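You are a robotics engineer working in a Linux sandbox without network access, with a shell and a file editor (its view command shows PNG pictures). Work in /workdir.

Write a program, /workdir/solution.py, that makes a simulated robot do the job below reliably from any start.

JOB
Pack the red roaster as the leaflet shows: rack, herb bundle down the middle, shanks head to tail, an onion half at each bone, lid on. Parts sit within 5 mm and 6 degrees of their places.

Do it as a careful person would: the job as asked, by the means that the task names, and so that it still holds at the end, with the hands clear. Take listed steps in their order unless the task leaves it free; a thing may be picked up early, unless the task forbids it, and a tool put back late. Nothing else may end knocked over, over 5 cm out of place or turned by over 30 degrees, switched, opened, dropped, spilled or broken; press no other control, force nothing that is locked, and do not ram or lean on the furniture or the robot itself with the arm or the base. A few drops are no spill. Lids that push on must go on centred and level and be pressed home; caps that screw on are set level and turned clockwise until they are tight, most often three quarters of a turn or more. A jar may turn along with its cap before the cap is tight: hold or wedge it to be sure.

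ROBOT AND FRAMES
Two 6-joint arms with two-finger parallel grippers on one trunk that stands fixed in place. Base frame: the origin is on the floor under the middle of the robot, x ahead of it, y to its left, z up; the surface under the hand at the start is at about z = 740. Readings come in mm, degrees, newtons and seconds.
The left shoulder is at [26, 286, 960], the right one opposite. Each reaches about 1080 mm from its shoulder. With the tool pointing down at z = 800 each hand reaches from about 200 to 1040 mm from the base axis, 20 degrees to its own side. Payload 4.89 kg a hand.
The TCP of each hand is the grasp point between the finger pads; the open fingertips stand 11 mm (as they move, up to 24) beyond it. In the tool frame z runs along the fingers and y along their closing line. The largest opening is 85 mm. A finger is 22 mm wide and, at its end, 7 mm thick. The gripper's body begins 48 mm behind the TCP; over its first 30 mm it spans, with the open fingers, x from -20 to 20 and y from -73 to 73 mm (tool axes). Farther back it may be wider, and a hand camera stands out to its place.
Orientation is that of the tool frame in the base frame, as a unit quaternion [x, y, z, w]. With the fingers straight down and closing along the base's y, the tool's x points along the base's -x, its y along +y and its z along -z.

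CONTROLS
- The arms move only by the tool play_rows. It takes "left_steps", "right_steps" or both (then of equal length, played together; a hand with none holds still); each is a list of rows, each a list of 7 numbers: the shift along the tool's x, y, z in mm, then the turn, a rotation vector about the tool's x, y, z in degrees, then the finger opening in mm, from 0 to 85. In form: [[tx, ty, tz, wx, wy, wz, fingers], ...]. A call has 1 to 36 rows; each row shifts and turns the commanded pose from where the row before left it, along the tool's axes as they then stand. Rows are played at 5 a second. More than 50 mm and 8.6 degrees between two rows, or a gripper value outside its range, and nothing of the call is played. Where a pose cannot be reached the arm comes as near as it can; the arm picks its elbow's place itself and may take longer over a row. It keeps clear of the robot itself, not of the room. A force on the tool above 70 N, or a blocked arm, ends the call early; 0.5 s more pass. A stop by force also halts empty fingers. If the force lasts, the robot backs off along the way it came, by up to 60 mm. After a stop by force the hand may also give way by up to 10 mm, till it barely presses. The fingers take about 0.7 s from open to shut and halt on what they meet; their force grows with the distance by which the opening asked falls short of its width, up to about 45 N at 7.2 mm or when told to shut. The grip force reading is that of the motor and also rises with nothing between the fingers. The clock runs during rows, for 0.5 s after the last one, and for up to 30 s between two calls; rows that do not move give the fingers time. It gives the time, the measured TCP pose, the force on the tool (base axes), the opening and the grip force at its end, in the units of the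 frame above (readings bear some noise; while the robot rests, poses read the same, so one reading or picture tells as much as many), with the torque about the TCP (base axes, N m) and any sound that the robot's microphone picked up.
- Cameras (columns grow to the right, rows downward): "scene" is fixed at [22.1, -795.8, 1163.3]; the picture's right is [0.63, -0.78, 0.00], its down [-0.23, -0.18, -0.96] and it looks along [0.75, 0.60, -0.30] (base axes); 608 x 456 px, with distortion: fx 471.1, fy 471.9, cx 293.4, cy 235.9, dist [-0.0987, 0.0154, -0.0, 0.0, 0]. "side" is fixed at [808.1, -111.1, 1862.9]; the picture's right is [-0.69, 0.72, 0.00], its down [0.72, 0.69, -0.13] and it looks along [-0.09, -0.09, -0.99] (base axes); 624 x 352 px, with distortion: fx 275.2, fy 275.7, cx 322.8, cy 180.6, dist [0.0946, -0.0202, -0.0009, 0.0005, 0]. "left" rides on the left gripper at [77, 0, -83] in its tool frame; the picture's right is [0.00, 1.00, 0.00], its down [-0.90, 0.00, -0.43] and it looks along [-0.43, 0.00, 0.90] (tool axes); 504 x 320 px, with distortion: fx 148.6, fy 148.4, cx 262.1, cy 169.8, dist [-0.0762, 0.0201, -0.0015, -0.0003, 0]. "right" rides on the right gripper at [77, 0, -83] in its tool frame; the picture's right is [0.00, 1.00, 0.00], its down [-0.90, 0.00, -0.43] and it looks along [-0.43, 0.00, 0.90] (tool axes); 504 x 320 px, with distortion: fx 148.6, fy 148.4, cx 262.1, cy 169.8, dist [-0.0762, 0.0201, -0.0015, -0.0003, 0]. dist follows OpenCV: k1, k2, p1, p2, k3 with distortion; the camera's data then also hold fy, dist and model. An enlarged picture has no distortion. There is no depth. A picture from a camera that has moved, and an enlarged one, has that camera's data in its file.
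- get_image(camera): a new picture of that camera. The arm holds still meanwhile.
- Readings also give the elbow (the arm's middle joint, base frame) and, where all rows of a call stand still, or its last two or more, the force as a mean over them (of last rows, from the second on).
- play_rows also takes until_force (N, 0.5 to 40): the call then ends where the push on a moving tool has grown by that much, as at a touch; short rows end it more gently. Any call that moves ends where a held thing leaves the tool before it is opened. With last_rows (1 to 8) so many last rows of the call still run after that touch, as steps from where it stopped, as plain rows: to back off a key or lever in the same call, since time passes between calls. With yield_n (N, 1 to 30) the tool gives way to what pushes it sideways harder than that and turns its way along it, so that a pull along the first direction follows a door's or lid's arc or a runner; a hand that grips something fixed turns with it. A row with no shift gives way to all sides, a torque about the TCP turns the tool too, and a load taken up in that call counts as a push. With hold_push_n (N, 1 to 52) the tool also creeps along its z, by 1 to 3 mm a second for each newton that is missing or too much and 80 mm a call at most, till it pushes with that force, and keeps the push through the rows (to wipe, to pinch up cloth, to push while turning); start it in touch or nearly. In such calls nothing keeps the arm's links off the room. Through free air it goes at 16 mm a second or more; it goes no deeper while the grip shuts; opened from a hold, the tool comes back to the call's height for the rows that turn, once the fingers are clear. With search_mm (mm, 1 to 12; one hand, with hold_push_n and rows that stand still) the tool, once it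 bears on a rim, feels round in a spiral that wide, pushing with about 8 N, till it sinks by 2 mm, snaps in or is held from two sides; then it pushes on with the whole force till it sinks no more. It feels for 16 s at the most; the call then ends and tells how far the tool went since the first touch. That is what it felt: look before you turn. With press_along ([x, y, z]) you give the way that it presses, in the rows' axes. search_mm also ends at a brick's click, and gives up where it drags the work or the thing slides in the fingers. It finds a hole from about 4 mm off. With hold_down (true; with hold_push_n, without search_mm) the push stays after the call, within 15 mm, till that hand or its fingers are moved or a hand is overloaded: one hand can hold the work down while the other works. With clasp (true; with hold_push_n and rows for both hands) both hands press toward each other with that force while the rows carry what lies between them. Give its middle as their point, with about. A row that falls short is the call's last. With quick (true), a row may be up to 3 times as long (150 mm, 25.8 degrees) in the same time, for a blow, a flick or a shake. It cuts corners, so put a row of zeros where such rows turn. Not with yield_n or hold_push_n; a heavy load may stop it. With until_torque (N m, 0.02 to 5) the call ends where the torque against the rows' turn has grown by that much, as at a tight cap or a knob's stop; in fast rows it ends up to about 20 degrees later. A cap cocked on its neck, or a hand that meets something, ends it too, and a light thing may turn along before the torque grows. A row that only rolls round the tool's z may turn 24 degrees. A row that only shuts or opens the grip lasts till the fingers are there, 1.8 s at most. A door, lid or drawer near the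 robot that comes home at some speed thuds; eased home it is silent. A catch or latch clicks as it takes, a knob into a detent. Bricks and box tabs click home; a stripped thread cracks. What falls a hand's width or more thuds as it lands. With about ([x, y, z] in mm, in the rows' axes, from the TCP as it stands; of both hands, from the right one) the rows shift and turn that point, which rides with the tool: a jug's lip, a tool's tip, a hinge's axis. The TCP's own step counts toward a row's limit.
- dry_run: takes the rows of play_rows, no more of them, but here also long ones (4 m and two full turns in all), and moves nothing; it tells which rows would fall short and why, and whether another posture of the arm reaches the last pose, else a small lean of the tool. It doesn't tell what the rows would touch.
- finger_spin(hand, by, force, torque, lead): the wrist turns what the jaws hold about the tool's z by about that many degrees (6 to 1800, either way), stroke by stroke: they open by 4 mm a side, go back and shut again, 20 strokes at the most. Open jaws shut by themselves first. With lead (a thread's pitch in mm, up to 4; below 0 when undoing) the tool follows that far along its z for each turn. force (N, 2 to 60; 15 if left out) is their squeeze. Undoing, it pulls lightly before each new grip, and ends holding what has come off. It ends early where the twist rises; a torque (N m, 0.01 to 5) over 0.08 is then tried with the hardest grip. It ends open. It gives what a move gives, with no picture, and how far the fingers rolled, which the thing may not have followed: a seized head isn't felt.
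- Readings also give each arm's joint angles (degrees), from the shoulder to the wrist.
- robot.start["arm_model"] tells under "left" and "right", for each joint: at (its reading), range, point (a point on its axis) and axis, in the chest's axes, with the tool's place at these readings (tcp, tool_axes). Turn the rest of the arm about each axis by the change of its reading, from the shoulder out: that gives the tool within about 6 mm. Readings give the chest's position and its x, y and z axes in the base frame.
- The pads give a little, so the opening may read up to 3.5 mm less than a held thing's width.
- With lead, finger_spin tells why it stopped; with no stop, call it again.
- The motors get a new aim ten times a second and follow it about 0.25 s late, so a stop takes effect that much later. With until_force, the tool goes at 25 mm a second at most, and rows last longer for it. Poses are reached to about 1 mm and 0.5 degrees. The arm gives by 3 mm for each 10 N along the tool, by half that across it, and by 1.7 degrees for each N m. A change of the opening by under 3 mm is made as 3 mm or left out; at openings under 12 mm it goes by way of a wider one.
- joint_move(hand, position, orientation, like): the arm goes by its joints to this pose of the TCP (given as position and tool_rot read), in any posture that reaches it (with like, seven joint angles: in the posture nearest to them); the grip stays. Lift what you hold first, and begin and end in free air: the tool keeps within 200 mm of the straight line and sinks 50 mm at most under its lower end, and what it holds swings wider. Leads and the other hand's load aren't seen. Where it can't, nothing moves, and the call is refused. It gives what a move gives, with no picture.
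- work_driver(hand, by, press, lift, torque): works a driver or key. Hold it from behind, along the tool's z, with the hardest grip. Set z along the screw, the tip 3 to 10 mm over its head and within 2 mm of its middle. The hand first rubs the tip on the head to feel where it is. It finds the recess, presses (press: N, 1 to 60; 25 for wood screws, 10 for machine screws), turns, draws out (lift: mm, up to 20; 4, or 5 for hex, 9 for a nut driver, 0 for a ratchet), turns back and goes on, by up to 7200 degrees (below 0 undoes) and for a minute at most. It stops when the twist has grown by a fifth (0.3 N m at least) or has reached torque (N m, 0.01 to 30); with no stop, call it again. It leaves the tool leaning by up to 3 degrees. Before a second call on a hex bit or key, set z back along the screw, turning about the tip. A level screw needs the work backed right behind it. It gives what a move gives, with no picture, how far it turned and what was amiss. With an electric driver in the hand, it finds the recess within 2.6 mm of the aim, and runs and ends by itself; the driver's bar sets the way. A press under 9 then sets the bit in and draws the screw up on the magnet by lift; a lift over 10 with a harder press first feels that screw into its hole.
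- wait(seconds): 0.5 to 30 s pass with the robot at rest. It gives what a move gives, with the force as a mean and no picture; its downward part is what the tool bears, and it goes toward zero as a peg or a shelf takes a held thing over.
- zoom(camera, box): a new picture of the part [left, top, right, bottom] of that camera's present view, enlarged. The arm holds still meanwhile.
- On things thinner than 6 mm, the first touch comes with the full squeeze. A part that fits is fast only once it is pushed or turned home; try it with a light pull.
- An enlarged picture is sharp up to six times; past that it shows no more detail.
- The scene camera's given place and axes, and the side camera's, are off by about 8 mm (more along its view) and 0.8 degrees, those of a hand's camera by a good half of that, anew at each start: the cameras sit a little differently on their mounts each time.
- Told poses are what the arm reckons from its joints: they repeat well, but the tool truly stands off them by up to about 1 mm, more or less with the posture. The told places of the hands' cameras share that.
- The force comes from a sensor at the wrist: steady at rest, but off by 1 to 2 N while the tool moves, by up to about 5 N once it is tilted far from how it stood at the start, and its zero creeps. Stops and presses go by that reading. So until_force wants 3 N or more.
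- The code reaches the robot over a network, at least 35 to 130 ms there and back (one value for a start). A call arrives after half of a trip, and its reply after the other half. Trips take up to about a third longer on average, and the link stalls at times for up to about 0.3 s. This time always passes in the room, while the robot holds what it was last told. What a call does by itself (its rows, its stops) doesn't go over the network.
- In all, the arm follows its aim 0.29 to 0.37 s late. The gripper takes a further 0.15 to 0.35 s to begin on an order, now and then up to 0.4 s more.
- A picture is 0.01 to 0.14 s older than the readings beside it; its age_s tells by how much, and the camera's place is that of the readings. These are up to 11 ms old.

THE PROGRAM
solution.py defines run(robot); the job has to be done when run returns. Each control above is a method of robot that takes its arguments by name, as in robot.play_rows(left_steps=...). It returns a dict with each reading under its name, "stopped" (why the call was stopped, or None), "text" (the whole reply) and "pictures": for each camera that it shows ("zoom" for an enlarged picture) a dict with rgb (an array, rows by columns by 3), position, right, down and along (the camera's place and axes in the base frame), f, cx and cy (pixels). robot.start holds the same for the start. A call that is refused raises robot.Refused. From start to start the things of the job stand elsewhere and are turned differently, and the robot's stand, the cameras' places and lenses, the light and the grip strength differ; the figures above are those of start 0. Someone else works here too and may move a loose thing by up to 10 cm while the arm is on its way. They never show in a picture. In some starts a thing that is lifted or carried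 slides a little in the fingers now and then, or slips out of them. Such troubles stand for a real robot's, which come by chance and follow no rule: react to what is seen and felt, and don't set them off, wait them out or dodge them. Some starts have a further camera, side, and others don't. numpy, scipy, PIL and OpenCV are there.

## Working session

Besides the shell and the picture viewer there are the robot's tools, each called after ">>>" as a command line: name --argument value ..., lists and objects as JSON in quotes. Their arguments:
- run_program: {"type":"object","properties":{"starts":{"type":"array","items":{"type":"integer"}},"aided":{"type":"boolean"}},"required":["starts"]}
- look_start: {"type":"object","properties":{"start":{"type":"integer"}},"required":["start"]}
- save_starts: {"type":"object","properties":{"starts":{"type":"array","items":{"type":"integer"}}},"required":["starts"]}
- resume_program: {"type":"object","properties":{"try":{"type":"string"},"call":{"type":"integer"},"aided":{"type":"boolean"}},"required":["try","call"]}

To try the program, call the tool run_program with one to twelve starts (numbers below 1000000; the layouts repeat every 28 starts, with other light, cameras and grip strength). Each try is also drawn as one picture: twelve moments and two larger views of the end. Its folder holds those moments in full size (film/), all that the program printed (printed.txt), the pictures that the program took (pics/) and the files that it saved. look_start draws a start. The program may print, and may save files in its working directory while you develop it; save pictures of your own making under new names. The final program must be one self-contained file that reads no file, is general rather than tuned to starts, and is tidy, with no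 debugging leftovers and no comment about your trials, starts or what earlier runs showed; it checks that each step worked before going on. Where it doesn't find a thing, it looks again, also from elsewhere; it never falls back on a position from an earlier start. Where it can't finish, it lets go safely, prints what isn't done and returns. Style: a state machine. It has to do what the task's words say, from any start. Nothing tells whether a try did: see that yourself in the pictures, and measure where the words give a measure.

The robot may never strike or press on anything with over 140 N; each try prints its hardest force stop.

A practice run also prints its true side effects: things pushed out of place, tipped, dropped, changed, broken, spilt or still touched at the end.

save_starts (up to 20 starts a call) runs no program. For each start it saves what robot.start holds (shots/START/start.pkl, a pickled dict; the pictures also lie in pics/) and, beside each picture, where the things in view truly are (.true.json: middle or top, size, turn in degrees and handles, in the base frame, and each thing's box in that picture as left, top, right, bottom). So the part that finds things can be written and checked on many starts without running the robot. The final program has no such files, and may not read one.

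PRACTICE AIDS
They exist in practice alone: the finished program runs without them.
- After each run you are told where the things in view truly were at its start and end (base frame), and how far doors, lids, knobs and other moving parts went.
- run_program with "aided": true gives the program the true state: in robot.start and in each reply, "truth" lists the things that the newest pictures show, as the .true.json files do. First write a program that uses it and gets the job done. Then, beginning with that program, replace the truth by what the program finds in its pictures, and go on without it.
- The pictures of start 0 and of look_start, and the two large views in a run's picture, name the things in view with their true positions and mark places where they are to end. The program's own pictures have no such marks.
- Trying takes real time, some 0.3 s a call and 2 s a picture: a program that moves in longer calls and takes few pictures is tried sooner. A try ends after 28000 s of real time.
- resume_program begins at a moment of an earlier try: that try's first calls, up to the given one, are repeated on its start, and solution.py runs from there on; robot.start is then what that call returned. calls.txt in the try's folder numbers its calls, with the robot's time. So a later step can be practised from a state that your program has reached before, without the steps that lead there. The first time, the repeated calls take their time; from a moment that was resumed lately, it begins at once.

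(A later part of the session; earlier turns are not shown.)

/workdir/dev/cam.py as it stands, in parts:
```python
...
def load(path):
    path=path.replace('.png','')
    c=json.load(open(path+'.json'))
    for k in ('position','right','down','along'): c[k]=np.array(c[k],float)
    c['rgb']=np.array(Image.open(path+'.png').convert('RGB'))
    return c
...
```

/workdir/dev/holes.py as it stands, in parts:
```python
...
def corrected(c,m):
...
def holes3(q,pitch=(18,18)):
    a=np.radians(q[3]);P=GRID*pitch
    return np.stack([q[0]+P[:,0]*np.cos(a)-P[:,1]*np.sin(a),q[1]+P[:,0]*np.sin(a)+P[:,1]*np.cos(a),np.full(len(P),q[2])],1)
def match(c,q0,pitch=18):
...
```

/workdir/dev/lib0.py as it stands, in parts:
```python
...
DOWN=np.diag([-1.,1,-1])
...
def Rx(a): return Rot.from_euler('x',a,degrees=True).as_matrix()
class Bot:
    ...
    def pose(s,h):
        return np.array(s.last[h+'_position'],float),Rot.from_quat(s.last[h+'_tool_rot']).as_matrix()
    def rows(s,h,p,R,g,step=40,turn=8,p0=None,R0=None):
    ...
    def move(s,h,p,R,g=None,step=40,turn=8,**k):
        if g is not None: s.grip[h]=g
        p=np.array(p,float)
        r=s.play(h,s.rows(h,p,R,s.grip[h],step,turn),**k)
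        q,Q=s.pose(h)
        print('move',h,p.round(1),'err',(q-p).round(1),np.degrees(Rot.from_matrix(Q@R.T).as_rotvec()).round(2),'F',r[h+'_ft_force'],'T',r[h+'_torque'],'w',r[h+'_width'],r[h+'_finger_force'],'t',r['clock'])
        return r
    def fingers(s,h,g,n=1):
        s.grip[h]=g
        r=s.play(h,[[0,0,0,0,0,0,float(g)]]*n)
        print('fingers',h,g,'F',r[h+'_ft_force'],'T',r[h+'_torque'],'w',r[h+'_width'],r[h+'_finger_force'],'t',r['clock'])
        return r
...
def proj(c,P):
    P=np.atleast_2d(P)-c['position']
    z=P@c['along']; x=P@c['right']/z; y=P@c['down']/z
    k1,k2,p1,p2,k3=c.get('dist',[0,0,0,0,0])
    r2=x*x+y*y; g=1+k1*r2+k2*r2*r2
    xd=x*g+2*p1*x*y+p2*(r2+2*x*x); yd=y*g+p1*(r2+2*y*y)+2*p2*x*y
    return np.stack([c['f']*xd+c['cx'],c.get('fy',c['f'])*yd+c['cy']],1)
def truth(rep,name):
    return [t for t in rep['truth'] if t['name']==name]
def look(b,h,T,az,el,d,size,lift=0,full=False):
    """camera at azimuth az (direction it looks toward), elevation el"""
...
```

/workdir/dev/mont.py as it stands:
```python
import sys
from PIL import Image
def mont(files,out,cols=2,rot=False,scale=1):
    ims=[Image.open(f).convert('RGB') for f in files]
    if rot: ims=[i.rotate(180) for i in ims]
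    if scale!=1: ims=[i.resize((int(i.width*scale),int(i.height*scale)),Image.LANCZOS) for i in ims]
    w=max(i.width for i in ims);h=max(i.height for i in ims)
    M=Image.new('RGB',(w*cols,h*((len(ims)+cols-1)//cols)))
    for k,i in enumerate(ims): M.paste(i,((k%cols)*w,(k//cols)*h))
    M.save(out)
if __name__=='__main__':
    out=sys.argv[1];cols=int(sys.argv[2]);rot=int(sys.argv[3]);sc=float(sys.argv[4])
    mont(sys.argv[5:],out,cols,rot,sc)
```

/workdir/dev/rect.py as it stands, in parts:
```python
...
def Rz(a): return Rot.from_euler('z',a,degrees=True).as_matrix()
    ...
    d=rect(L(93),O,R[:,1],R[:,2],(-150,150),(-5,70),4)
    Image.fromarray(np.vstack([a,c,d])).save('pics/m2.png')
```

```bash
cd /workdir; sed -n 1,32p runs/008_start0/printed.txt | cut -c1-200; cd runs/008_start0/pics; ls *zoom.png | tr '\n' ' ';  python3 /workdir/dev/mont.py /workdir/pics/m.png 4 1 0.9 $(ls *zoom.png | tail -n +9)
```

```text
move right [ 550. -450. 1050.] err [-0.3 -0.5 -0.2] [ 0.23 -0.11 -0.11] F [0.0, 1.0, 0.7] T [-0.15, 0.01, 0.01] w 85.1 0.0 t 1.5
move left [ 742.5 -125.   889.3] err [ 0.   0.6 -0.5] [0.32 0.24 0.26] F [-0.7, -0.9, 0.1] T [0.11, -0.11, 0.04] w 85.1 0.1 t 4.1
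move left [711.3 -86.3 878.4] err [ 0.5 -0.1  0.2] [-0.16 -0.4  -0.23] F [-1.6, -1.0, 0.8] T [0.19, -0.14, 0.17] w 85.1 0.1 t 6.2
move left [750.  -70.3 878.4] err [ 0.   0.1 -0.4] [-0.22  0.21 -0.14] F [-1.9, 0.3, -1.1] T [-0.11, -0.23, 0.18] w 85.1 0.1 t 8.2
move left [ 750.  -148.8  895.5] err [ 0.8 -0.2 -0.1] [-0.01 -0.16  0.09] F [0.0, 0.3, -0.6] T [-0.05, 0.0, 0.01] w 85.1 0.1 t 9.8
move left [ 755.3 -119.7  889.3] err [-0.7  0.6  0.2] [0.03 0.18 0.09] F [0.8, -0.1, -2.1] T [-0.03, 0.14, -0.01] w 85.1 0.1 t 11.9
DRY -45 80 left hand would fall short: row 11 (row 11: joint 3 at its end (1 is at the shoulder); short by 6.0 mm and 8.0 degrees; no clear posture reaches the last pose from here; it does with the to
move left [ 775.7 -150.7  892.9] err [-3.7  4.1 -0.8] [-1.12 -0.37 -8.08] F [0.5, 0.3, -0.3] T [-0.05, 0.07, 0.0] w 85.1 0.1 t 14.9
move left [ 684.3 -125.   873.1] err [0.3 0.6 0.1] [-0.25 -0.02  0.04] F [-0.1, -1.4, 2.6] T [0.17, 0.2, 0.16] w 85.1 0.1 t 17.4
move left [ 735.  -137.6  888.2] err [ 0.  -0.9 -0.2] [0.41 0.12 0.03] F [0.3, -1.1, 0.1] T [0.13, 0.04, 0.04] w 85.1 0.0 t 19.4
move left [704. 101. 906.] err [ 0.1  0.6 -1.1] [-0.35 -0.23 -0.15] F [-0.5, 0.4, -0.8] T [-0.03, -0.08, 0.01] w 72.5 0.0 t 21.6
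move left [704. 101. 786.] err [-0.2  0.2  0.1] [-0.11  0.12 -0.15] F [0.1, -0.9, -0.1] T [0.12, 0.0, 0.01] w 72.5 0.0 t 23.5
fingers left 60 F [-0.2, -0.3, -0.2] T [0.04, -0.02, 0.02] w 60.5 0.0 t 25.0
[0.0, 0.0, 0.1]
fingers left 56.9 F [-0.2, -0.4, 0.0] T [0.05, -0.03, 0.02] w 57.1 0.0 t 30.0
[0.1, 0.0, 0.0]
fingers left 53.8 F [0.1, -0.6, -0.4] T [0.08, 0.01, 0.02] w 54.3 0.0 t 34.2
[0.1, 0.1, 0.0]
fingers left 50.7 F [-0.1, -0.6, 0.2] T [0.07, 0.01, 0.02] w 52.1 7.5 t 38.5
[7.9, 7.5, 7.7]
move left [704. 101. 826.] err [-0.3  0.6 -0.3] [-0.11  0.23 -0.03] F [0.9, 0.1, -2.9] T [-0.02, 0.14, 0.01] w 52.1 7.5 t 43.1
   TRUE seared lamb shank [724.0, 102.0, 818.0] -1.0 0 [791.0, 844.0]
   TRUE seared lamb shank [723.0, 23.0, 778.0] -1.0 0 [752.0, 804.0]
move left [700. 400. 826.] err [-0.8 -0.3  0.1] [-0.12 -0.11  0.2 ] F [-0.4, -0.2, -2.2] T [0.04, -0.06, 0.01] w 52.1 7.2 t 46.3
   TRUE seared lamb shank [720.0, 400.0, 818.0] 0.0 1 [791.0, 845.0]
   TRUE seared lamb shank [723.0, 23.0, 778.0] -1.0 0 [752.0, 804.0]
move left [700. 400. 774.] err [0.4 0.5 1.4] [-0.   -0.23  0.2 ] F [0.6, -0.1, 1.2] T [0.03, 0.07, 0.01] w 52.1 7.8 t 48.4
fingers left 85 F [0.7, -0.2, 0.5] T [0.02, 0.08, 0.02] w 85.1 0.0 t 49.9
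move left [700. 400. 894.] err [-0.2  0.  -0.1] [ 0.23  0.23 -0.15] F [-0.4, -0.4, -1.1] T [0.05, -0.05, 0.0] w 85.1 0.1 t 51.6
   TRUE seared lamb shank [721.0, 400.0, 767.0] -1.0 0 [741.0, 793.0]
   TRUE seared lamb shank [723.0, 23.0, 778.0] -1.0 0 [752.0, 804.0]
move left [642.3 400.  866.9] err [ 0.1 -0.8  0.1] [-0.26 -0.03  0.02] F [0.3, -3.1, 2.8] T [0.31, 0.31, 0.34] w 85.1 0.0 t 53.6
004_zoom.png 008_zoom.png 011_zoom.png 014_zoom.png 018_zoom.png 021_zoom.png 025_zoom.png 028_zoom.png 063_zoom.png 066_zoom.png 070_zoom.png 073_zoom.png 076_zoom.png 080_zoom.png 083_zoom.png 086_zoom.png 090_zoom.png 093_zoom.png 096_zoom.png 100_zoom.png 103_zoom.png 107_zoom.png 110_zoom.png 114_zoom.png 117_zoom.png 120_zoom.png 124_zoom.png 127_zoom.png 130_zoom.png 134_zoom.png 137_zoom.png 140_zoom.png 
```

View /workdir/pics/m.png

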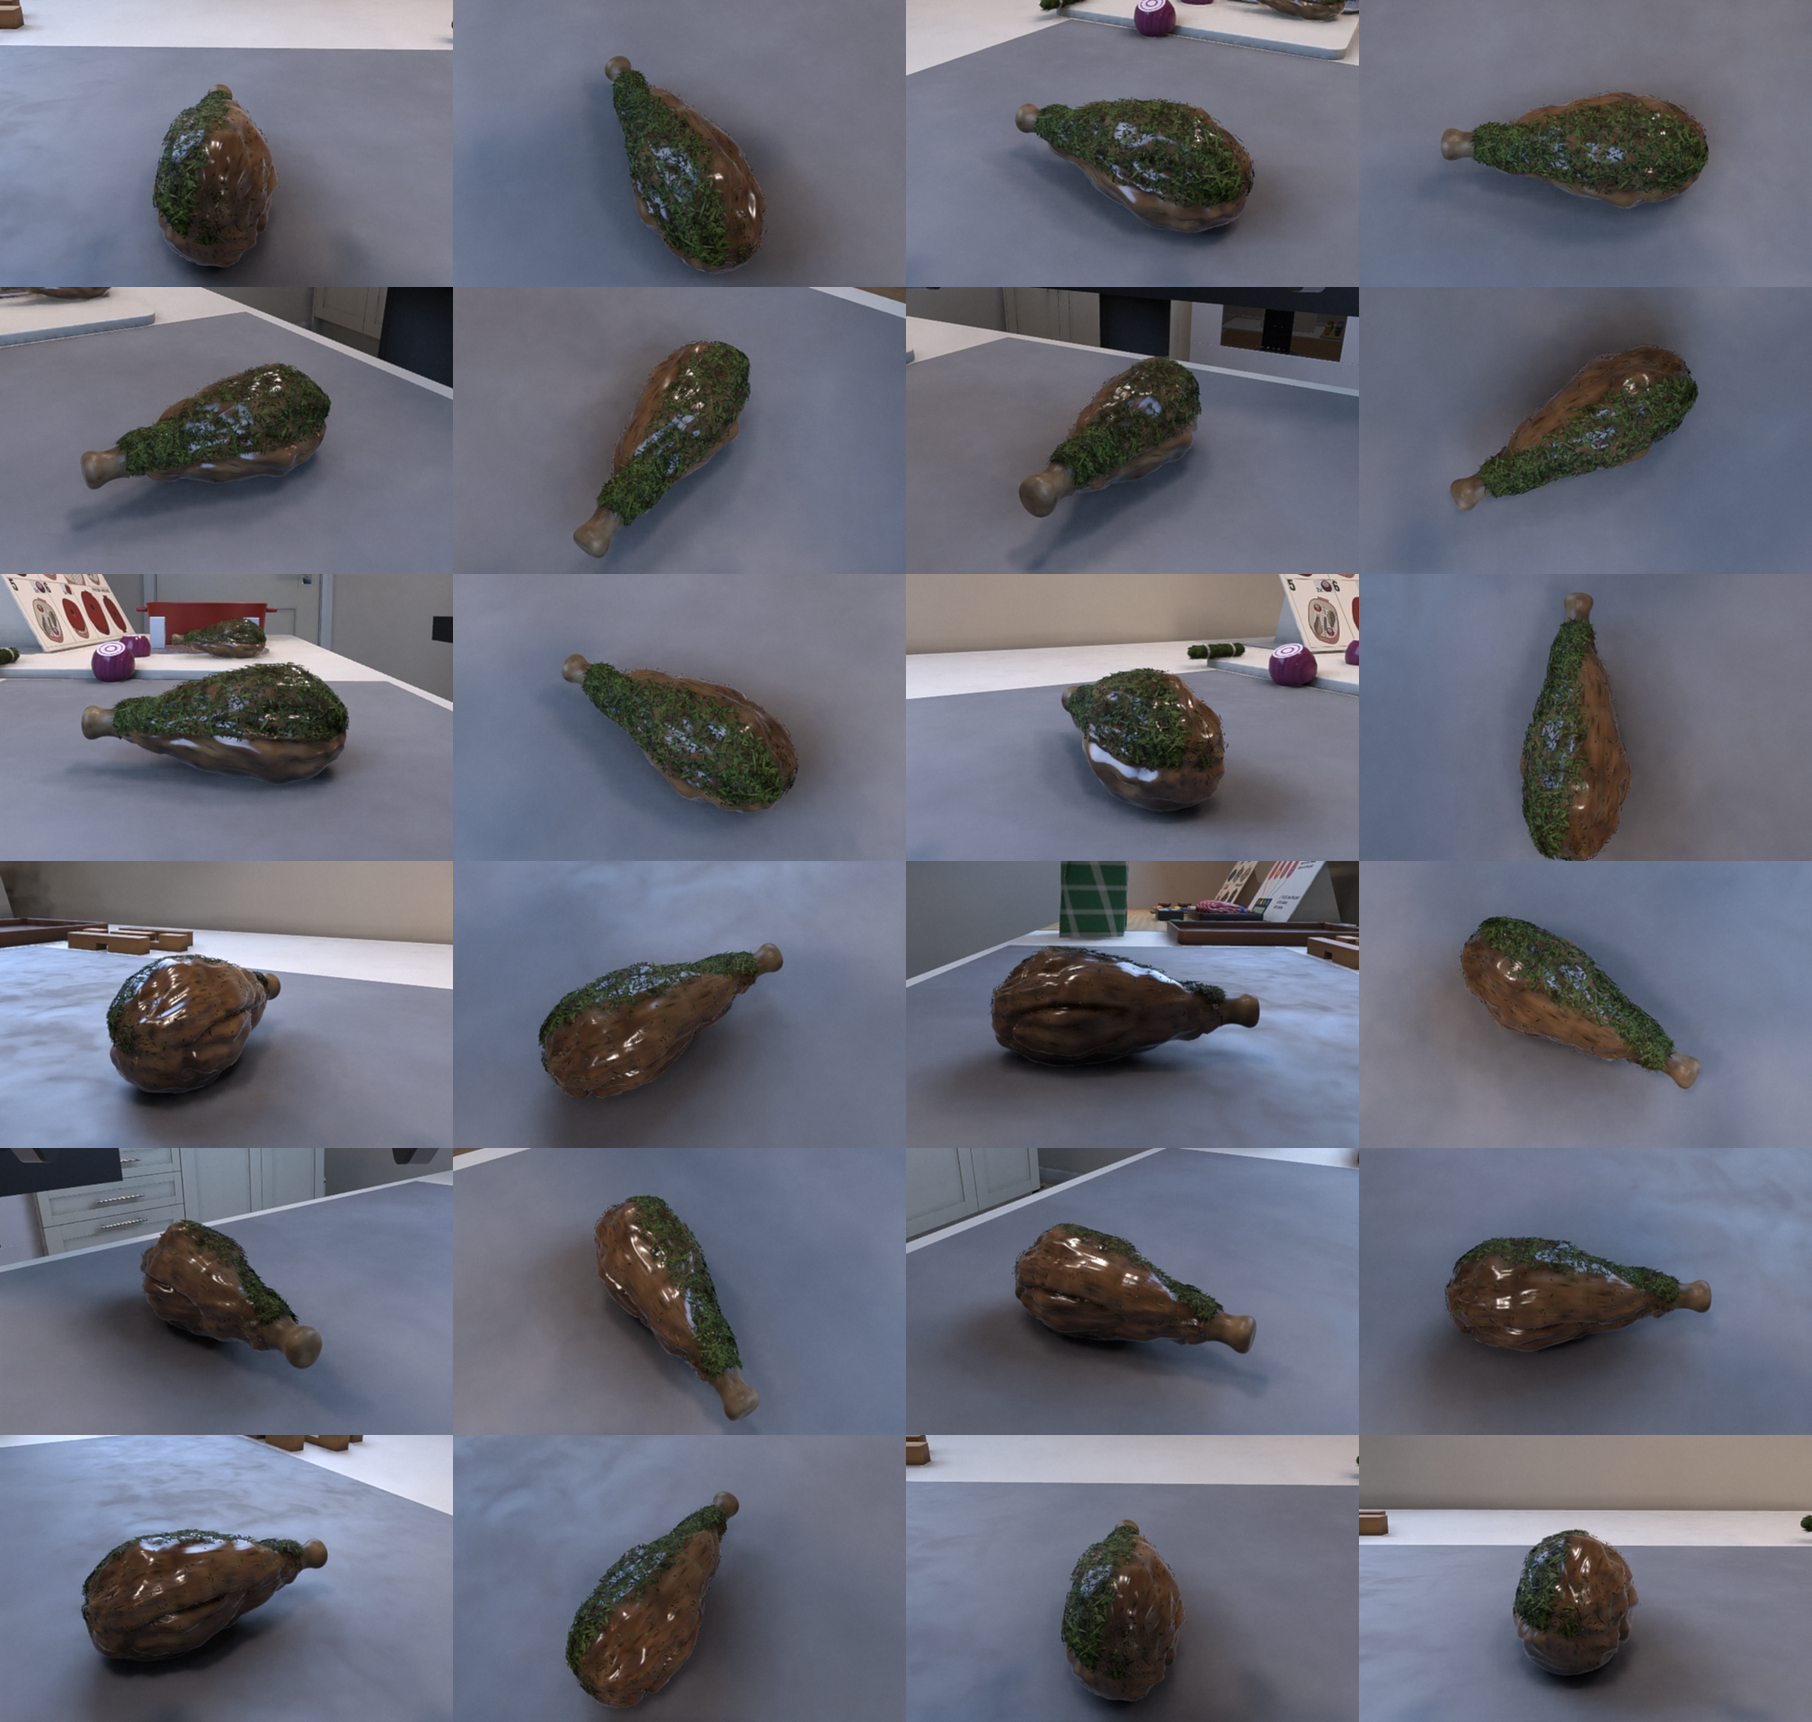

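```bash
cd /workdir; cat > dev/cal.py <<'E'
import sys; sys.path.insert(0,'/workdir/dev')
from holes import *
def calib(fs,q0,zfix=None,verbose=True):
    cs=[load(f) for f in fs]
    ms=[match(c,np.array(q0,float)) for c in cs]
    def res(x):
        H=holes3(x[:4])
        return np.concatenate([(proj(corrected(c,x[4:]),H[m[0]])-m[1]).ravel() for c,m in zip(cs,ms)])
    r=least_squares(res,np.r_[q0,np.zeros(6)],loss='soft_l1',f_scale=0.5,x_scale='jac')
    if verbose:
        print(r.x.round(3),np.sqrt((r.fun**2).mean()))
        i=0
        for m in ms:
            e=r.fun[i:i+2*len(m[0])].reshape(-1,2);i+=2*len(m[0]);print(len(m[0]),e.mean(0).round(2),e.std(0).round(2))
    return r.x
if __name__=='__main__':
    calib(sorted(glob.glob('runs/008_start0/pics/*zoom.png'))[:8],[750,-125,749,-5])
    calib(sorted(glob.glob('runs/006_start0/pics/*zoom.png'))[:12],[750,-125,749,-5])
E
python3 dev/cal.py
```

```text
[ 7.51279e+02 -1.25900e+02  7.49737e+02 -4.92200e+00 -4.75800e+00
  1.71300e+00  5.53000e+00  1.70000e-02  2.94000e-01 -6.29000e-01] 0.4493898530471209
61 [ 0.51 -1.28] [0.24 0.09]
58 [ 0.13 -0.18] [0.18 0.19]
59 [-0.14  0.07] [0.27 0.14]
59 [0.12 0.33] [0.13 0.23]
58 [-0.08 -0.33] [0.21 0.13]
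61 [-0.11  0.32] [0.15 0.21]
58 [-0.33  0.16] [0.16 0.23]
59 [-0.05  0.33] [0.21 0.25]
[ 7.49850e+02 -1.24988e+02  7.49180e+02 -5.01500e+00 -4.63000e-01
  1.35000e+00  5.20000e-01  4.70000e-02  5.66000e-01 -1.78000e-01] 0.4430371320901066
61 [-0.27  1.04] [0.27 0.12]
61 [-0.24 -0.49] [0.06 0.34]
59 [ 0.11 -0.04] [0.2  0.16]
57 [ 0.48 -0.34] [0.22 0.19]
58 [0.34 0.31] [0.19 0.06]
59 [-0.22  0.17] [0.16 0.14]
61 [ 0.   -1.09] [0.14 0.33]
58 [-0.26  0.37] [0.15 0.18]
62 [-0.18 -0.09] [0.2  0.17]
59 [0.25 0.27] [0.16 0.19]
59 [-0.05 -0.25] [0.09 0.3 ]
61 [ 0.12 -0.06] [0.16 0.21]
```

```bash
cd /workdir; cat > dev/carve.py <<'E'
import sys; sys.path.insert(0,'/workdir/dev')
from rect import *
import pickle
ML=np.array([-4.758,1.713,5.53,0.017,0.294,-0.629])
fs=sorted(glob.glob('runs/008_start0/pics/*zoom.png'))[8:]
O=np.array([721.5,399.5,767.]);R=Rz(-1)
xs=np.array([-62,-55,-45,-30,-10,10,30,45,62]);rs=np.array([8,20,25,26,24,19,13,8,7.])
def rough(s):
    th=np.linspace(0,2*np.pi,24)
    return np.concatenate([np.stack([np.full(24,x+np.sign(x)*s*(abs(x)>60)),max(r+s,0.5)*np.cos(th),max(r+s,.5)*np.sin(th)],1) for x,r in zip(xs,rs)])
out=[];vis=[]
for f in fs:
    c=corrected(load(f),ML)
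    def hull(s):
        m=np.zeros(c['rgb'].shape[:2],np.uint8)
        P=proj(c,rough(s)@R.T+O).reshape(len(xs),24,2)
        for a,b in zip(P[:-1],P[1:]):
            cv2.fillConvexPoly(m,cv2.convexHull(np.vstack([a,b]).astype(np.int32)),1)
        return m>0
    im=cv2.GaussianBlur(c['rgb'].astype(np.float32),(0,0),0.8)
    warm=(np.maximum(im[...,0],im[...,1])-im[...,2])/(im.sum(2)/3+12)
    m=((warm>0.02)&hull(10))|hull(-9)
    g=np.full(m.shape,cv2.GC_PR_BGD,np.uint8); g[m]=cv2.GC_PR_FGD; g[hull(-9)]=cv2.GC_FGD; g[~hull(10)]=cv2.GC_BGD
    feat=np.clip(np.dstack([128+warm*250,128+(im[...,0]-im[...,1])/(im.sum(2)/3+12)*150,60*np.log(im.mean(2)+10)-100]),0,255).astype(np.uint8)
    cv2.grabCut(feat,g,None,np.zeros((1,65)),np.zeros((1,65)),4,cv2.GC_INIT_WITH_MASK)
    m=((g&1)>0).astype(np.uint8)
    m=cv2.morphologyEx(m,cv2.MORPH_CLOSE,np.ones((3,3)))
    cs,_=cv2.findContours(m,cv2.RETR_EXTERNAL,cv2.CHAIN_APPROX_NONE);k=max(cs,key=cv2.contourArea)
    m[:]=0;cv2.drawContours(m,[k],-1,1,-1)
    c['mask']=m>0;out.append(c)
    v=(255*(c['rgb']/255.)**0.6).astype(np.uint8);cv2.drawContours(v,[k],-1,(255,0,255),1);vis.append(v[:,80:424])
pickle.dump(out,open('dev/orbit0.pkl','wb'))
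Image.fromarray(np.vstack([np.hstack(vis[i:i+6]) for i in range(0,24,6)])).save('pics/m.png')
E
python3 dev/carve.py
```

```text
(no output)
```

View /workdir/pics/m.png

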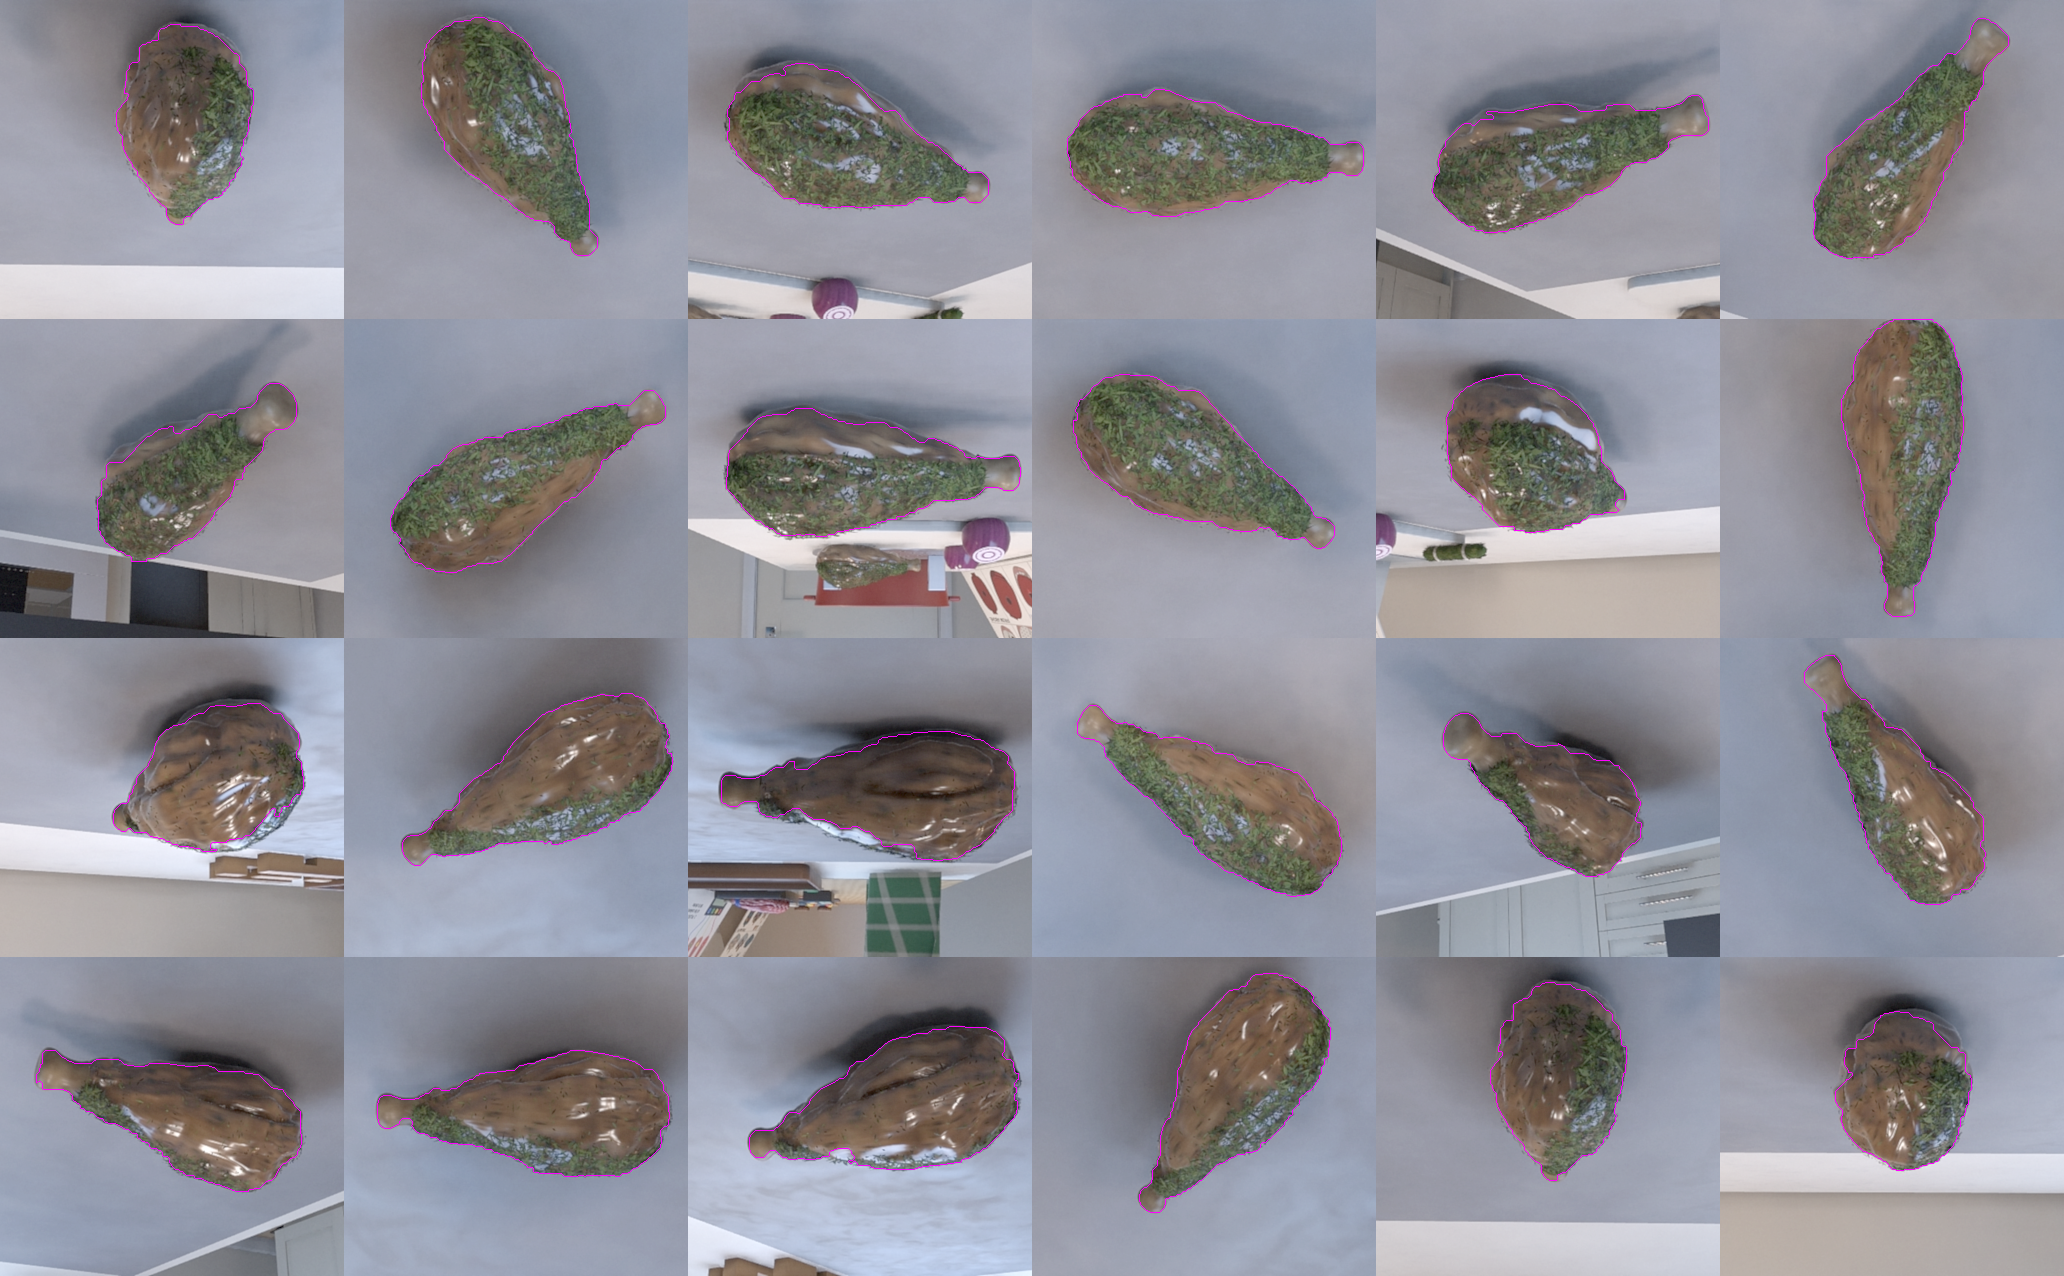

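```bash
cd /workdir; cat > dev/fitshank.py <<'E'
import sys; sys.path.insert(0,'/workdir/dev')
from rect import *
import pickle
from scipy.ndimage import distance_transform_edt as edt, map_coordinates
XS=np.array([-62.5,-61.5,-59,-55,-50,-44,-37,-30,-22,-14,-6,2,10,18,26,34,41,46,50,54,58,61,62.5])
NA=48;K=4
TH=np.arange(NA)*2*np.pi/NA
BAS=np.stack([np.ones(NA)]+[f(k*TH) for k in range(1,K+1) for f in (np.cos,np.sin)])
DIR=np.stack([0*TH,np.cos(TH),np.sin(TH)],1)
def mesh(C):
    r=C@BAS
    V=r[...,None]*DIR; V[...,0]=XS[:,None]
    return V
def normals(V):
    a=np.gradient(V,axis=0);b=np.roll(V,-1,1)-np.roll(V,1,1)
    N=np.cross(b,a);return N/np.maximum(1e-9,np.linalg.norm(N,axis=2,keepdims=True))
def rim(c,W,N):
    uv=proj(c,W.reshape(-1,3)).reshape(*W.shape[:2],2)
    m=np.zeros(c['rgb'].shape[:2],np.uint8)
    for a,b in zip(uv[:-1],uv[1:]):
        cv2.fillConvexPoly(m,cv2.convexHull((np.vstack([a,b])*16).round().astype(np.int32)),1,shift=4)
    d=edt(m)
    v=W-c['position'];v/=np.linalg.norm(v,axis=2,keepdims=True)
    dd=map_coordinates(d,[uv[...,1],uv[...,0]],order=1,cval=99)
    nv=(N*v).sum(2)
    ok=(dd<1.6)&((np.abs(nv)<0.1)|(np.arange(len(XS))[:,None]%(len(XS)-1)==0))
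    ok&=(uv[...,1]>3)&(uv[...,1]<315)
    return ok,uv,v,m
if __name__=='__main__':
    cs=pickle.load(open('dev/orbit0.pkl','rb'))
    O=np.array([721.5,399.5,767.]);R=Rz(-1)
    C=np.zeros((len(XS),len(BAS)));C[:,0]=np.interp(XS,[-62.5,-59,-55,-45,-30,-10,10,30,45,52,58,62.5],[5,14,19,24,26,24,19,13,8,6,7.5,4])
    for c in cs:
        c['sd']=np.where(c['mask'],-(edt(c['mask'])-.5),edt(~c['mask'])-.5);c['sh']=np.zeros(2)
    n=C.size
    for it in range(14):
        V=mesh(C);N=normals(V)@R.T;W=V@R.T+O
        A=[];b=[];w=[]
        for c in cs:
            ok,uv,v,m=rim(c,W,N);uv=uv+c['sh']
            i,j=np.nonzero(ok)
            e=map_coordinates(c['sd'],[uv[i,j,1],uv[i,j,0]],order=1)
            sc=((W[i,j]-c['position'])@c['along'])/c['f']
            n2=np.stack([N[i,j]@c['right'],N[i,j]@c['down']],1)
            ww=1/(1+(e*sc/np.where(e>0,0.8,1.2))**2)
            if it>3: c['sh']+=0.5*np.linalg.solve((n2.T*ww)@n2+3*np.eye(2),-(n2.T*ww)@e-3*c['sh'])
            g=(N[i,j]*(DIR[j]@R.T)).sum(1)
            a=np.zeros((len(i),*C.shape));a[np.arange(len(i)),i]=BAS.T[j]*g[:,None]
            A.append(a.reshape(len(i),-1));b.append(-e*sc);w.append(ww)
        A=np.vstack(A);b=np.concatenate(b);w=np.concatenate(w)
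        D=np.diff(np.eye(len(XS)),1,axis=0);lam=np.array([0.02,1,1,2,2,3,3,4,4])
        S=np.kron(D.T@D,np.diag(lam))+np.kron(np.eye(len(XS)),np.diag([0,.05,.05,.3,.3,1,1,2,2]))
        C+=0.7*np.linalg.solve((A.T*w)@A+S+np.eye(n)*.5,(A.T*w)@b-S@C.ravel()).reshape(C.shape)
        print(it,len(b),np.median(np.abs(b)))
    np.set_printoptions(linewidth=150,suppress=True);print(np.c_[XS,C].round(1));V=mesh(C);print(V.min((0,1)),V.max((0,1)))
    print(np.array([c['sh'] for c in cs]).round(1).T)
    np.save('dev/shankC.npy',C)
    vis=[];N=normals(V)@R.T;W=V@R.T+O
    T=[];Wt=[]
    xs=np.arange(-62,62.1,.5);th=np.radians(np.arange(-180,180,1.))
    Cf=np.stack([np.interp(xs,XS,C[:,k]) for k in range(9)],1);B=np.stack([np.ones(360)]+[f(k*th) for k in range(1,K+1) for f in (np.cos,np.sin)])
    Vf=(Cf@B)[...,None]*np.stack([0*th,np.cos(th),np.sin(th)],1);Vf[...,0]=xs[:,None];Nf=normals(Vf)@R.T;Wf=Vf@R.T+O
    for c in cs:
        ok,uv,v,m=rim(c,W,N)
        im=(255*(c['rgb']/255.)**0.6).astype(np.uint8)
        for p in uv[ok]+c['sh']: cv2.circle(im,tuple(p.round().astype(int)),0,(255,0,255))
        vis.append(im[:,80:424])
        q=(proj(c,Wf.reshape(-1,3))+c['sh']).reshape(len(xs),360,2).astype(np.float32)
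        v=c['position']-Wf;v/=np.linalg.norm(v,axis=2,keepdims=True)
        t=cv2.remap(c['rgb'],q[...,0],q[...,1],cv2.INTER_LINEAR).astype(float)
        T.append(t);Wt.append(np.clip((Nf*v).sum(2)-0.3,0,1)**3/(1+(t[...,2]/50)**4))
    T=np.array(T);Wt=np.array(Wt)[...,None];tex=(T*Wt).sum(0)/(Wt.sum(0)+1e-9)
    np.save('dev/tex.npy',tex)
    Image.fromarray(np.clip(255*(tex/120)**0.8,0,255).astype(np.uint8)).resize((1080,747)).save('pics/m2.png')
    Image.fromarray(np.vstack([np.hstack(vis[i:i+6]) for i in range(0,24,6)])).save('pics/m.png')
E
python3 dev/fitshank.py
```

```text
0 2827 0.9283668583896517
1 2753 0.630621822037943
2 2751 0.49579503142693293
3 2713 0.41616270964380475
4 2710 0.39611623147346287
5 2733 0.3336150952138276
6 2747 0.30893949954215794
7 2727 0.3019357331286085
8 2749 0.2865625077855841
9 2744 0.2813357520174605
10 2753 0.27629874241685315
11 2732 0.2776275631711266
12 2711 0.27383825476912776
13 2720 0.27343565099763656
[[-62.5   4.9  -0.4  -1.3  -1.1   0.7   0.3   0.1  -0.4  -0.1]
 [-61.5   8.3  -0.7  -1.6  -0.6   0.9   0.2   0.4  -0.4   0.2]
 [-59.   13.2   0.3  -2.    0.3   1.5   0.2   0.5  -0.6  -0. ]
 [-55.   17.7   0.5  -2.6  -0.4   1.4   0.    0.5  -0.3  -0.3]
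 [-50.   20.9   0.4  -1.8  -0.9   1.1  -0.6   0.3  -0.2  -0.4]
 [-44.   23.8   0.7  -1.4  -1.1   0.9  -0.6  -0.1  -0.2  -0.1]
 [-37.   25.5   0.3  -0.9  -1.8   0.4  -0.6  -0.4  -0.   -0. ]
 [-30.   26.2  -0.2  -1.2  -1.3   0.3  -0.8  -0.4   0.1   0. ]
 [-22.   26.4   0.3  -1.   -0.3   0.1  -0.4  -0.7  -0.3  -0.3]
 [-14.   25.1   0.5  -0.3  -0.1   0.5   0.   -0.4  -0.4  -0.3]
 [ -6.   23.3   1.2  -0.3  -0.6   0.4  -0.   -0.1  -0.6  -0.2]
 [  2.   21.1   1.3  -0.8  -1.   -0.4  -0.   -0.1  -0.3   0. ]
 [ 10.   18.6   0.7  -1.2  -0.9  -0.5   0.4   0.1  -0.   -0. ]
 [ 18.   16.   -0.1  -1.1   0.2  -0.5   0.6   0.   -0.1   0.1]
 [ 26.   13.7   1.1  -1.1   0.5  -0.6   0.3   0.1   0.    0.2]
 [ 34.   11.7   2.6  -1.4  -0.3  -0.1   0.1   0.3   0.4  -0.1]
 [ 41.   10.    1.8  -0.5  -0.2   0.1   0.5   0.2   0.2  -0.2]
 [ 46.    8.4   1.9  -0.2  -0.1  -0.5   0.2   0.1   0.1  -0.1]
 [ 50.    5.9   1.4  -1.7   0.2  -0.7   0.2   0.1   0.1   0.2]
 [ 54.    5.7   1.3  -2.    0.   -0.5   0.    0.1  -0.    0.2]
 [ 58.    6.9   1.4  -2.   -0.1  -0.3  -0.    0.2  -0.1   0.2]
 [ 61.    7.2   1.3  -2.1  -0.1  -0.5  -0.    0.2   0.1   0.2]
 [ 62.5   6.9   1.5  -1.8  -0.3  -0.3  -0.1   0.2   0.    0.1]]
[-62.5        -26.15861929 -28.36537923] [62.5        26.0766669  26.89613315]
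[[ 0.3  0.5  1.6  0.6  0.9  0.8  0.   1.6  1.5 -0.6  0.6  0.8 -0.   0.2  0.4  0.5  0.8  0.5  0.   0.7 -0.9  0.9  0.5  0.3]
 [-0.1 -0.4 -0.2  0.9  0.  -1.3  1.9  2.5 -1.4  0.8 -0.9  1.6 -0.7  0.3 -1.5  2.3 -0.9 -0.1 -0.8  0.2  0.1 -0.1 -1.3  0.2]]
```

View /workdir/pics/m2.png

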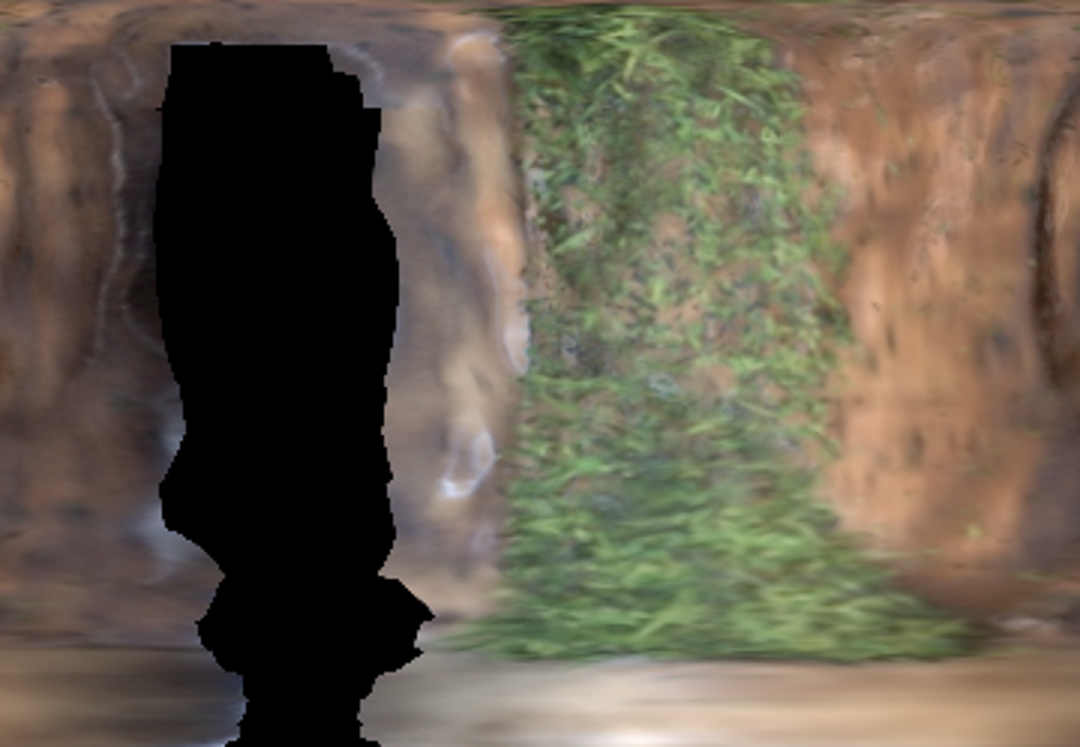

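```bash
cd /workdir; cat > dev/x5.py <<'E'
def shank(robot):
    for cam in ('side','left'):
        g=robot.get_image(camera=cam)
        ts=[t for t in truth(g,'seared lamb shank') if t['centre'][1]>200]
        if ts: break
    t=ts[0];print('   TRUE',t['centre'],t['yaw'],t['tilt'],t['foot_top_z']);return t
def roll(b,t,th,pitch=0):
    Y=Rz(t['yaw']);c=np.array(t['centre'])-Y[:,0]*20;c[2]=767
    R=Y@Rx(-th/2)@DOWN
    b.move('left',c-R[:,2]*90,R,g=66)
    b.move('left',c-R[:,2]*13,R,step=15)
    b.fingers('left',57)
    r=b.fingers('left',50.5)
    if r['left_finger_force']<3: b.fingers('left',47.4)
    b.move('left',c-R[:,2]*13+[0,0,20],R,step=8)
    R=Y@Rx(th/2)@DOWN
    b.move('left',c-R[:,2]*13+[0,0,6],R,step=8,turn=5)
    b.move('left',c-R[:,2]*13+[0,0,-4],R,step=1.5,until_force=3)
    shank(b.r)
    b.fingers('left',66,4)
    p,_=b.pose('left')
    b.move('left',p-R[:,2]*80,R,step=15)
    b.r.wait(seconds=2)
def run(robot):
    b=Bot(robot)
    t=shank(robot)
    for th in SEQ:
        print('=== roll',th)
        roll(b,t,th)
        t=shank(robot)
        look(b,'left',t['centre'],t['yaw'] if abs(t['yaw'])<90 else 0,60,200,140,8)
        if t['tilt']>4: 
            for az,el in ((-70,40),(70,40),(0,85)): look(b,'left',t['centre'],az,el,200,140,8)
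E
(cat dev/lib0.py; echo "SEQ=[10,18,26,34,42,42,42,42]"; cat dev/x5.py) > solution.py
```

```text
(no output)
```

>>> resume_program --try "runs/008_start0" --call 124 --aided true

```text
start 0: the program ran to its end; ended at 335 s after 185 calls; force stops 0; side effects: none; picture: runs/009_start0/film.png
truly, at the start (base frame, mm): red roaster middle [752.0, -324.0, 784.0], turned -88.0 degrees; roasting rack middle [750.0, -125.0, 771.0], turned -95.0 degrees; seared lamb shank middle [724.0, 101.0, 778.0], turned -1.0 degrees; red onion half middle [834.0, 146.0, 763.0], turned 82.0 degrees; seared lamb shank middle [723.0, 23.0, 778.0], turned -1.0 degrees; red onion half middle [839.0, 13.0, 766.0], turned 86.0 degrees; herb bundle middle [970.0, 122.0, 761.0], turned 180.0 degrees; red roaster lid middle [753.0, -538.0, 770.0], turned -89.0 degrees; white prep board middle [815.0, 61.0, 746.0], turned -91.0 degrees
truly, at the end (base frame, mm): red roaster middle [752.0, -324.0, 784.0], turned -88.0 degrees; roasting rack middle [750.0, -125.0, 771.0], turned -95.0 degrees; seared lamb shank middle [716.0, 400.0, 765.0], turned 47.0 degrees; red onion half middle [834.0, 146.0, 763.0], turned 82.0 degrees; seared lamb shank middle [723.0, 23.0, 778.0], turned -1.0 degrees; red onion half middle [839.0, 13.0, 766.0], turned 86.0 degrees; herb bundle middle [970.0, 122.0, 761.0], turned 180.0 degrees; red roaster lid middle [753.0, -538.0, 770.0], turned -89.0 degrees; white prep board middle [815.0, 61.0, 746.0], turned -91.0 degrees; short oak bar middle [970.0, 720.0, 751.0], turned -90.0 degrees; long oak bar middle [1020.0, 720.0, 751.0], turned -90.0 degrees
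.8] T [0.13, 0.24, 0.0] w 66.1 0.1 t 287.2
   TRUE [715.0, 399.0, 762.0] 43.0 110 [722.0, 802.0]
move left [710.  394.3 870.9] err [-0.   0.2  0.3] [-0.12  0.03 -0.2 ] F [0.9, -0.4, 0.3] T [0.03, 0.12, 0.03] w 66.1 0.1 t 291.2
move left [700.1 440.  862. ] err [-0.1 -0.2 -0.6] [ 0.17  0.05 -0.16] F [-0.8, -0.6, -0.2] T [0.07, -0.09, 0.1] w 66.1 0.0 t 294.8
move left [700.1 358.  862. ] err [0.4 0.1 0.6] [-0.06  0.27  0.23] F [1.8, -2.7, 0.7] T [0.24, 0.24, 0.18] w 66.1 0.1 t 299.1
move left [754.8 399.  863.6] err [0.1 0.2 0. ] [-0.27 -0.19 -0.32] F [1.4, -0.1, -1.2] T [0.0, 0.23, -0.01] w 66.1 0.0 t 302.0
=== roll 42
move left [678.4 408.9 851. ] err [-0.2 -0.4  0.1] [0.17 0.06 0.08] F [-1.1, -1.2, -0.2] T [0.18, -0.14, 0.11] w 66.1 0.0 t 304.2
move left [697.2 388.8 779.1] err [ 0.3  0.4 -0.3] [0.13 0.16 0.06] F [-0.6, 0.0, 1.0] T [0.03, -0.03, 0.06] w 66.1 0.0 t 306.1
fingers left 57 F [-0.6, 0.0, 0.8] T [0.02, -0.04, 0.05] w 56.8 0.1 t 307.4
fingers left 50.5 F [-0.8, 0.2, 0.7] T [0.0, -0.07, 0.06] w 51.2 1.2 t 308.7
fingers left 47.4 F [-1.0, 0.0, 0.8] T [0.01, -0.1, 0.08] w 49.6 9.8 t 310.7
move left [697.2 388.8 799.1] err [-0.1 -0.9 -0. ] [0.02 0.12 0.05] F [-0.6, 0.8, -1.9] T [-0.12, -0.08, 0.01] w 49.6 10.0 t 312.0
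move left [703.6 382.  785.1] err [0.3 0.5 0.2] [-0.08 -0.28  0.14] F [1.6, -1.3, -2.6] T [0.17, 0.24, 0.0] w 49.6 10.1 t 314.6
STOP stopped in row 4 (left hand): the force on the tool changed by as much as was asked; the commanded pose now lies on the row's line, as far along as the tool got
move left [703.6 382.  775.1] err [0.3 0.5 8.1] [-0.08 -0.28  0.14] F [1.1, -1.0, -0.5] T [0.12, 0.17, -0.02] w 49.6 10.0 t 315.9
   TRUE [713.0, 401.0, 767.0] 47.0 69 [728.0, 806.0]
fingers left 66 F [1.2, -0.8, -0.7] T [0.11, 0.19, -0.01] w 66.1 0.1 t 317.9
move left [723.6 361.5 857.9] err [-0.9 -0.3 -0.2] [ 0.28 -0.03 -0.45] F [2.5, -1.2, -1.1] T [0.18, 0.36, 0.01] w 66.1 0.1 t 319.8
   TRUE [716.0, 400.0, 765.0] 47.0 62 [722.0, 808.0]
move left [711.3 395.  873.9] err [ 0.3 -0.1  0.3] [0.04 0.26 0.33] F [0.7, -0.3, 0.1] T [0.04, 0.08, 0.01] w 66.1 0.1 t 323.7
move left [701.1 441.  865. ] err [ 0.8 -0.  -0.2] [-0.45  0.04 -0.09] F [-1.2, -1.6, 0.1] T [0.2, -0.12, 0.16] w 66.1 0.1 t 327.5
move left [701.1 359.  865. ] err [ 0.2  0.  -0.4] [ 0.18 -0.01  0.15] F [2.2, -2.1, 1.6] T [0.1, 0.3, 0.19] w 66.1 0.0 t 331.8
move left [755.8 400.  866.6] err [-0.6 -0.8 -0.2] [-0.04  0.04 -0.34] F [0.6, 0.8, -1.4] T [-0.15, 0.12, 0.01] w 66.1 0.0 t 334.6
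```

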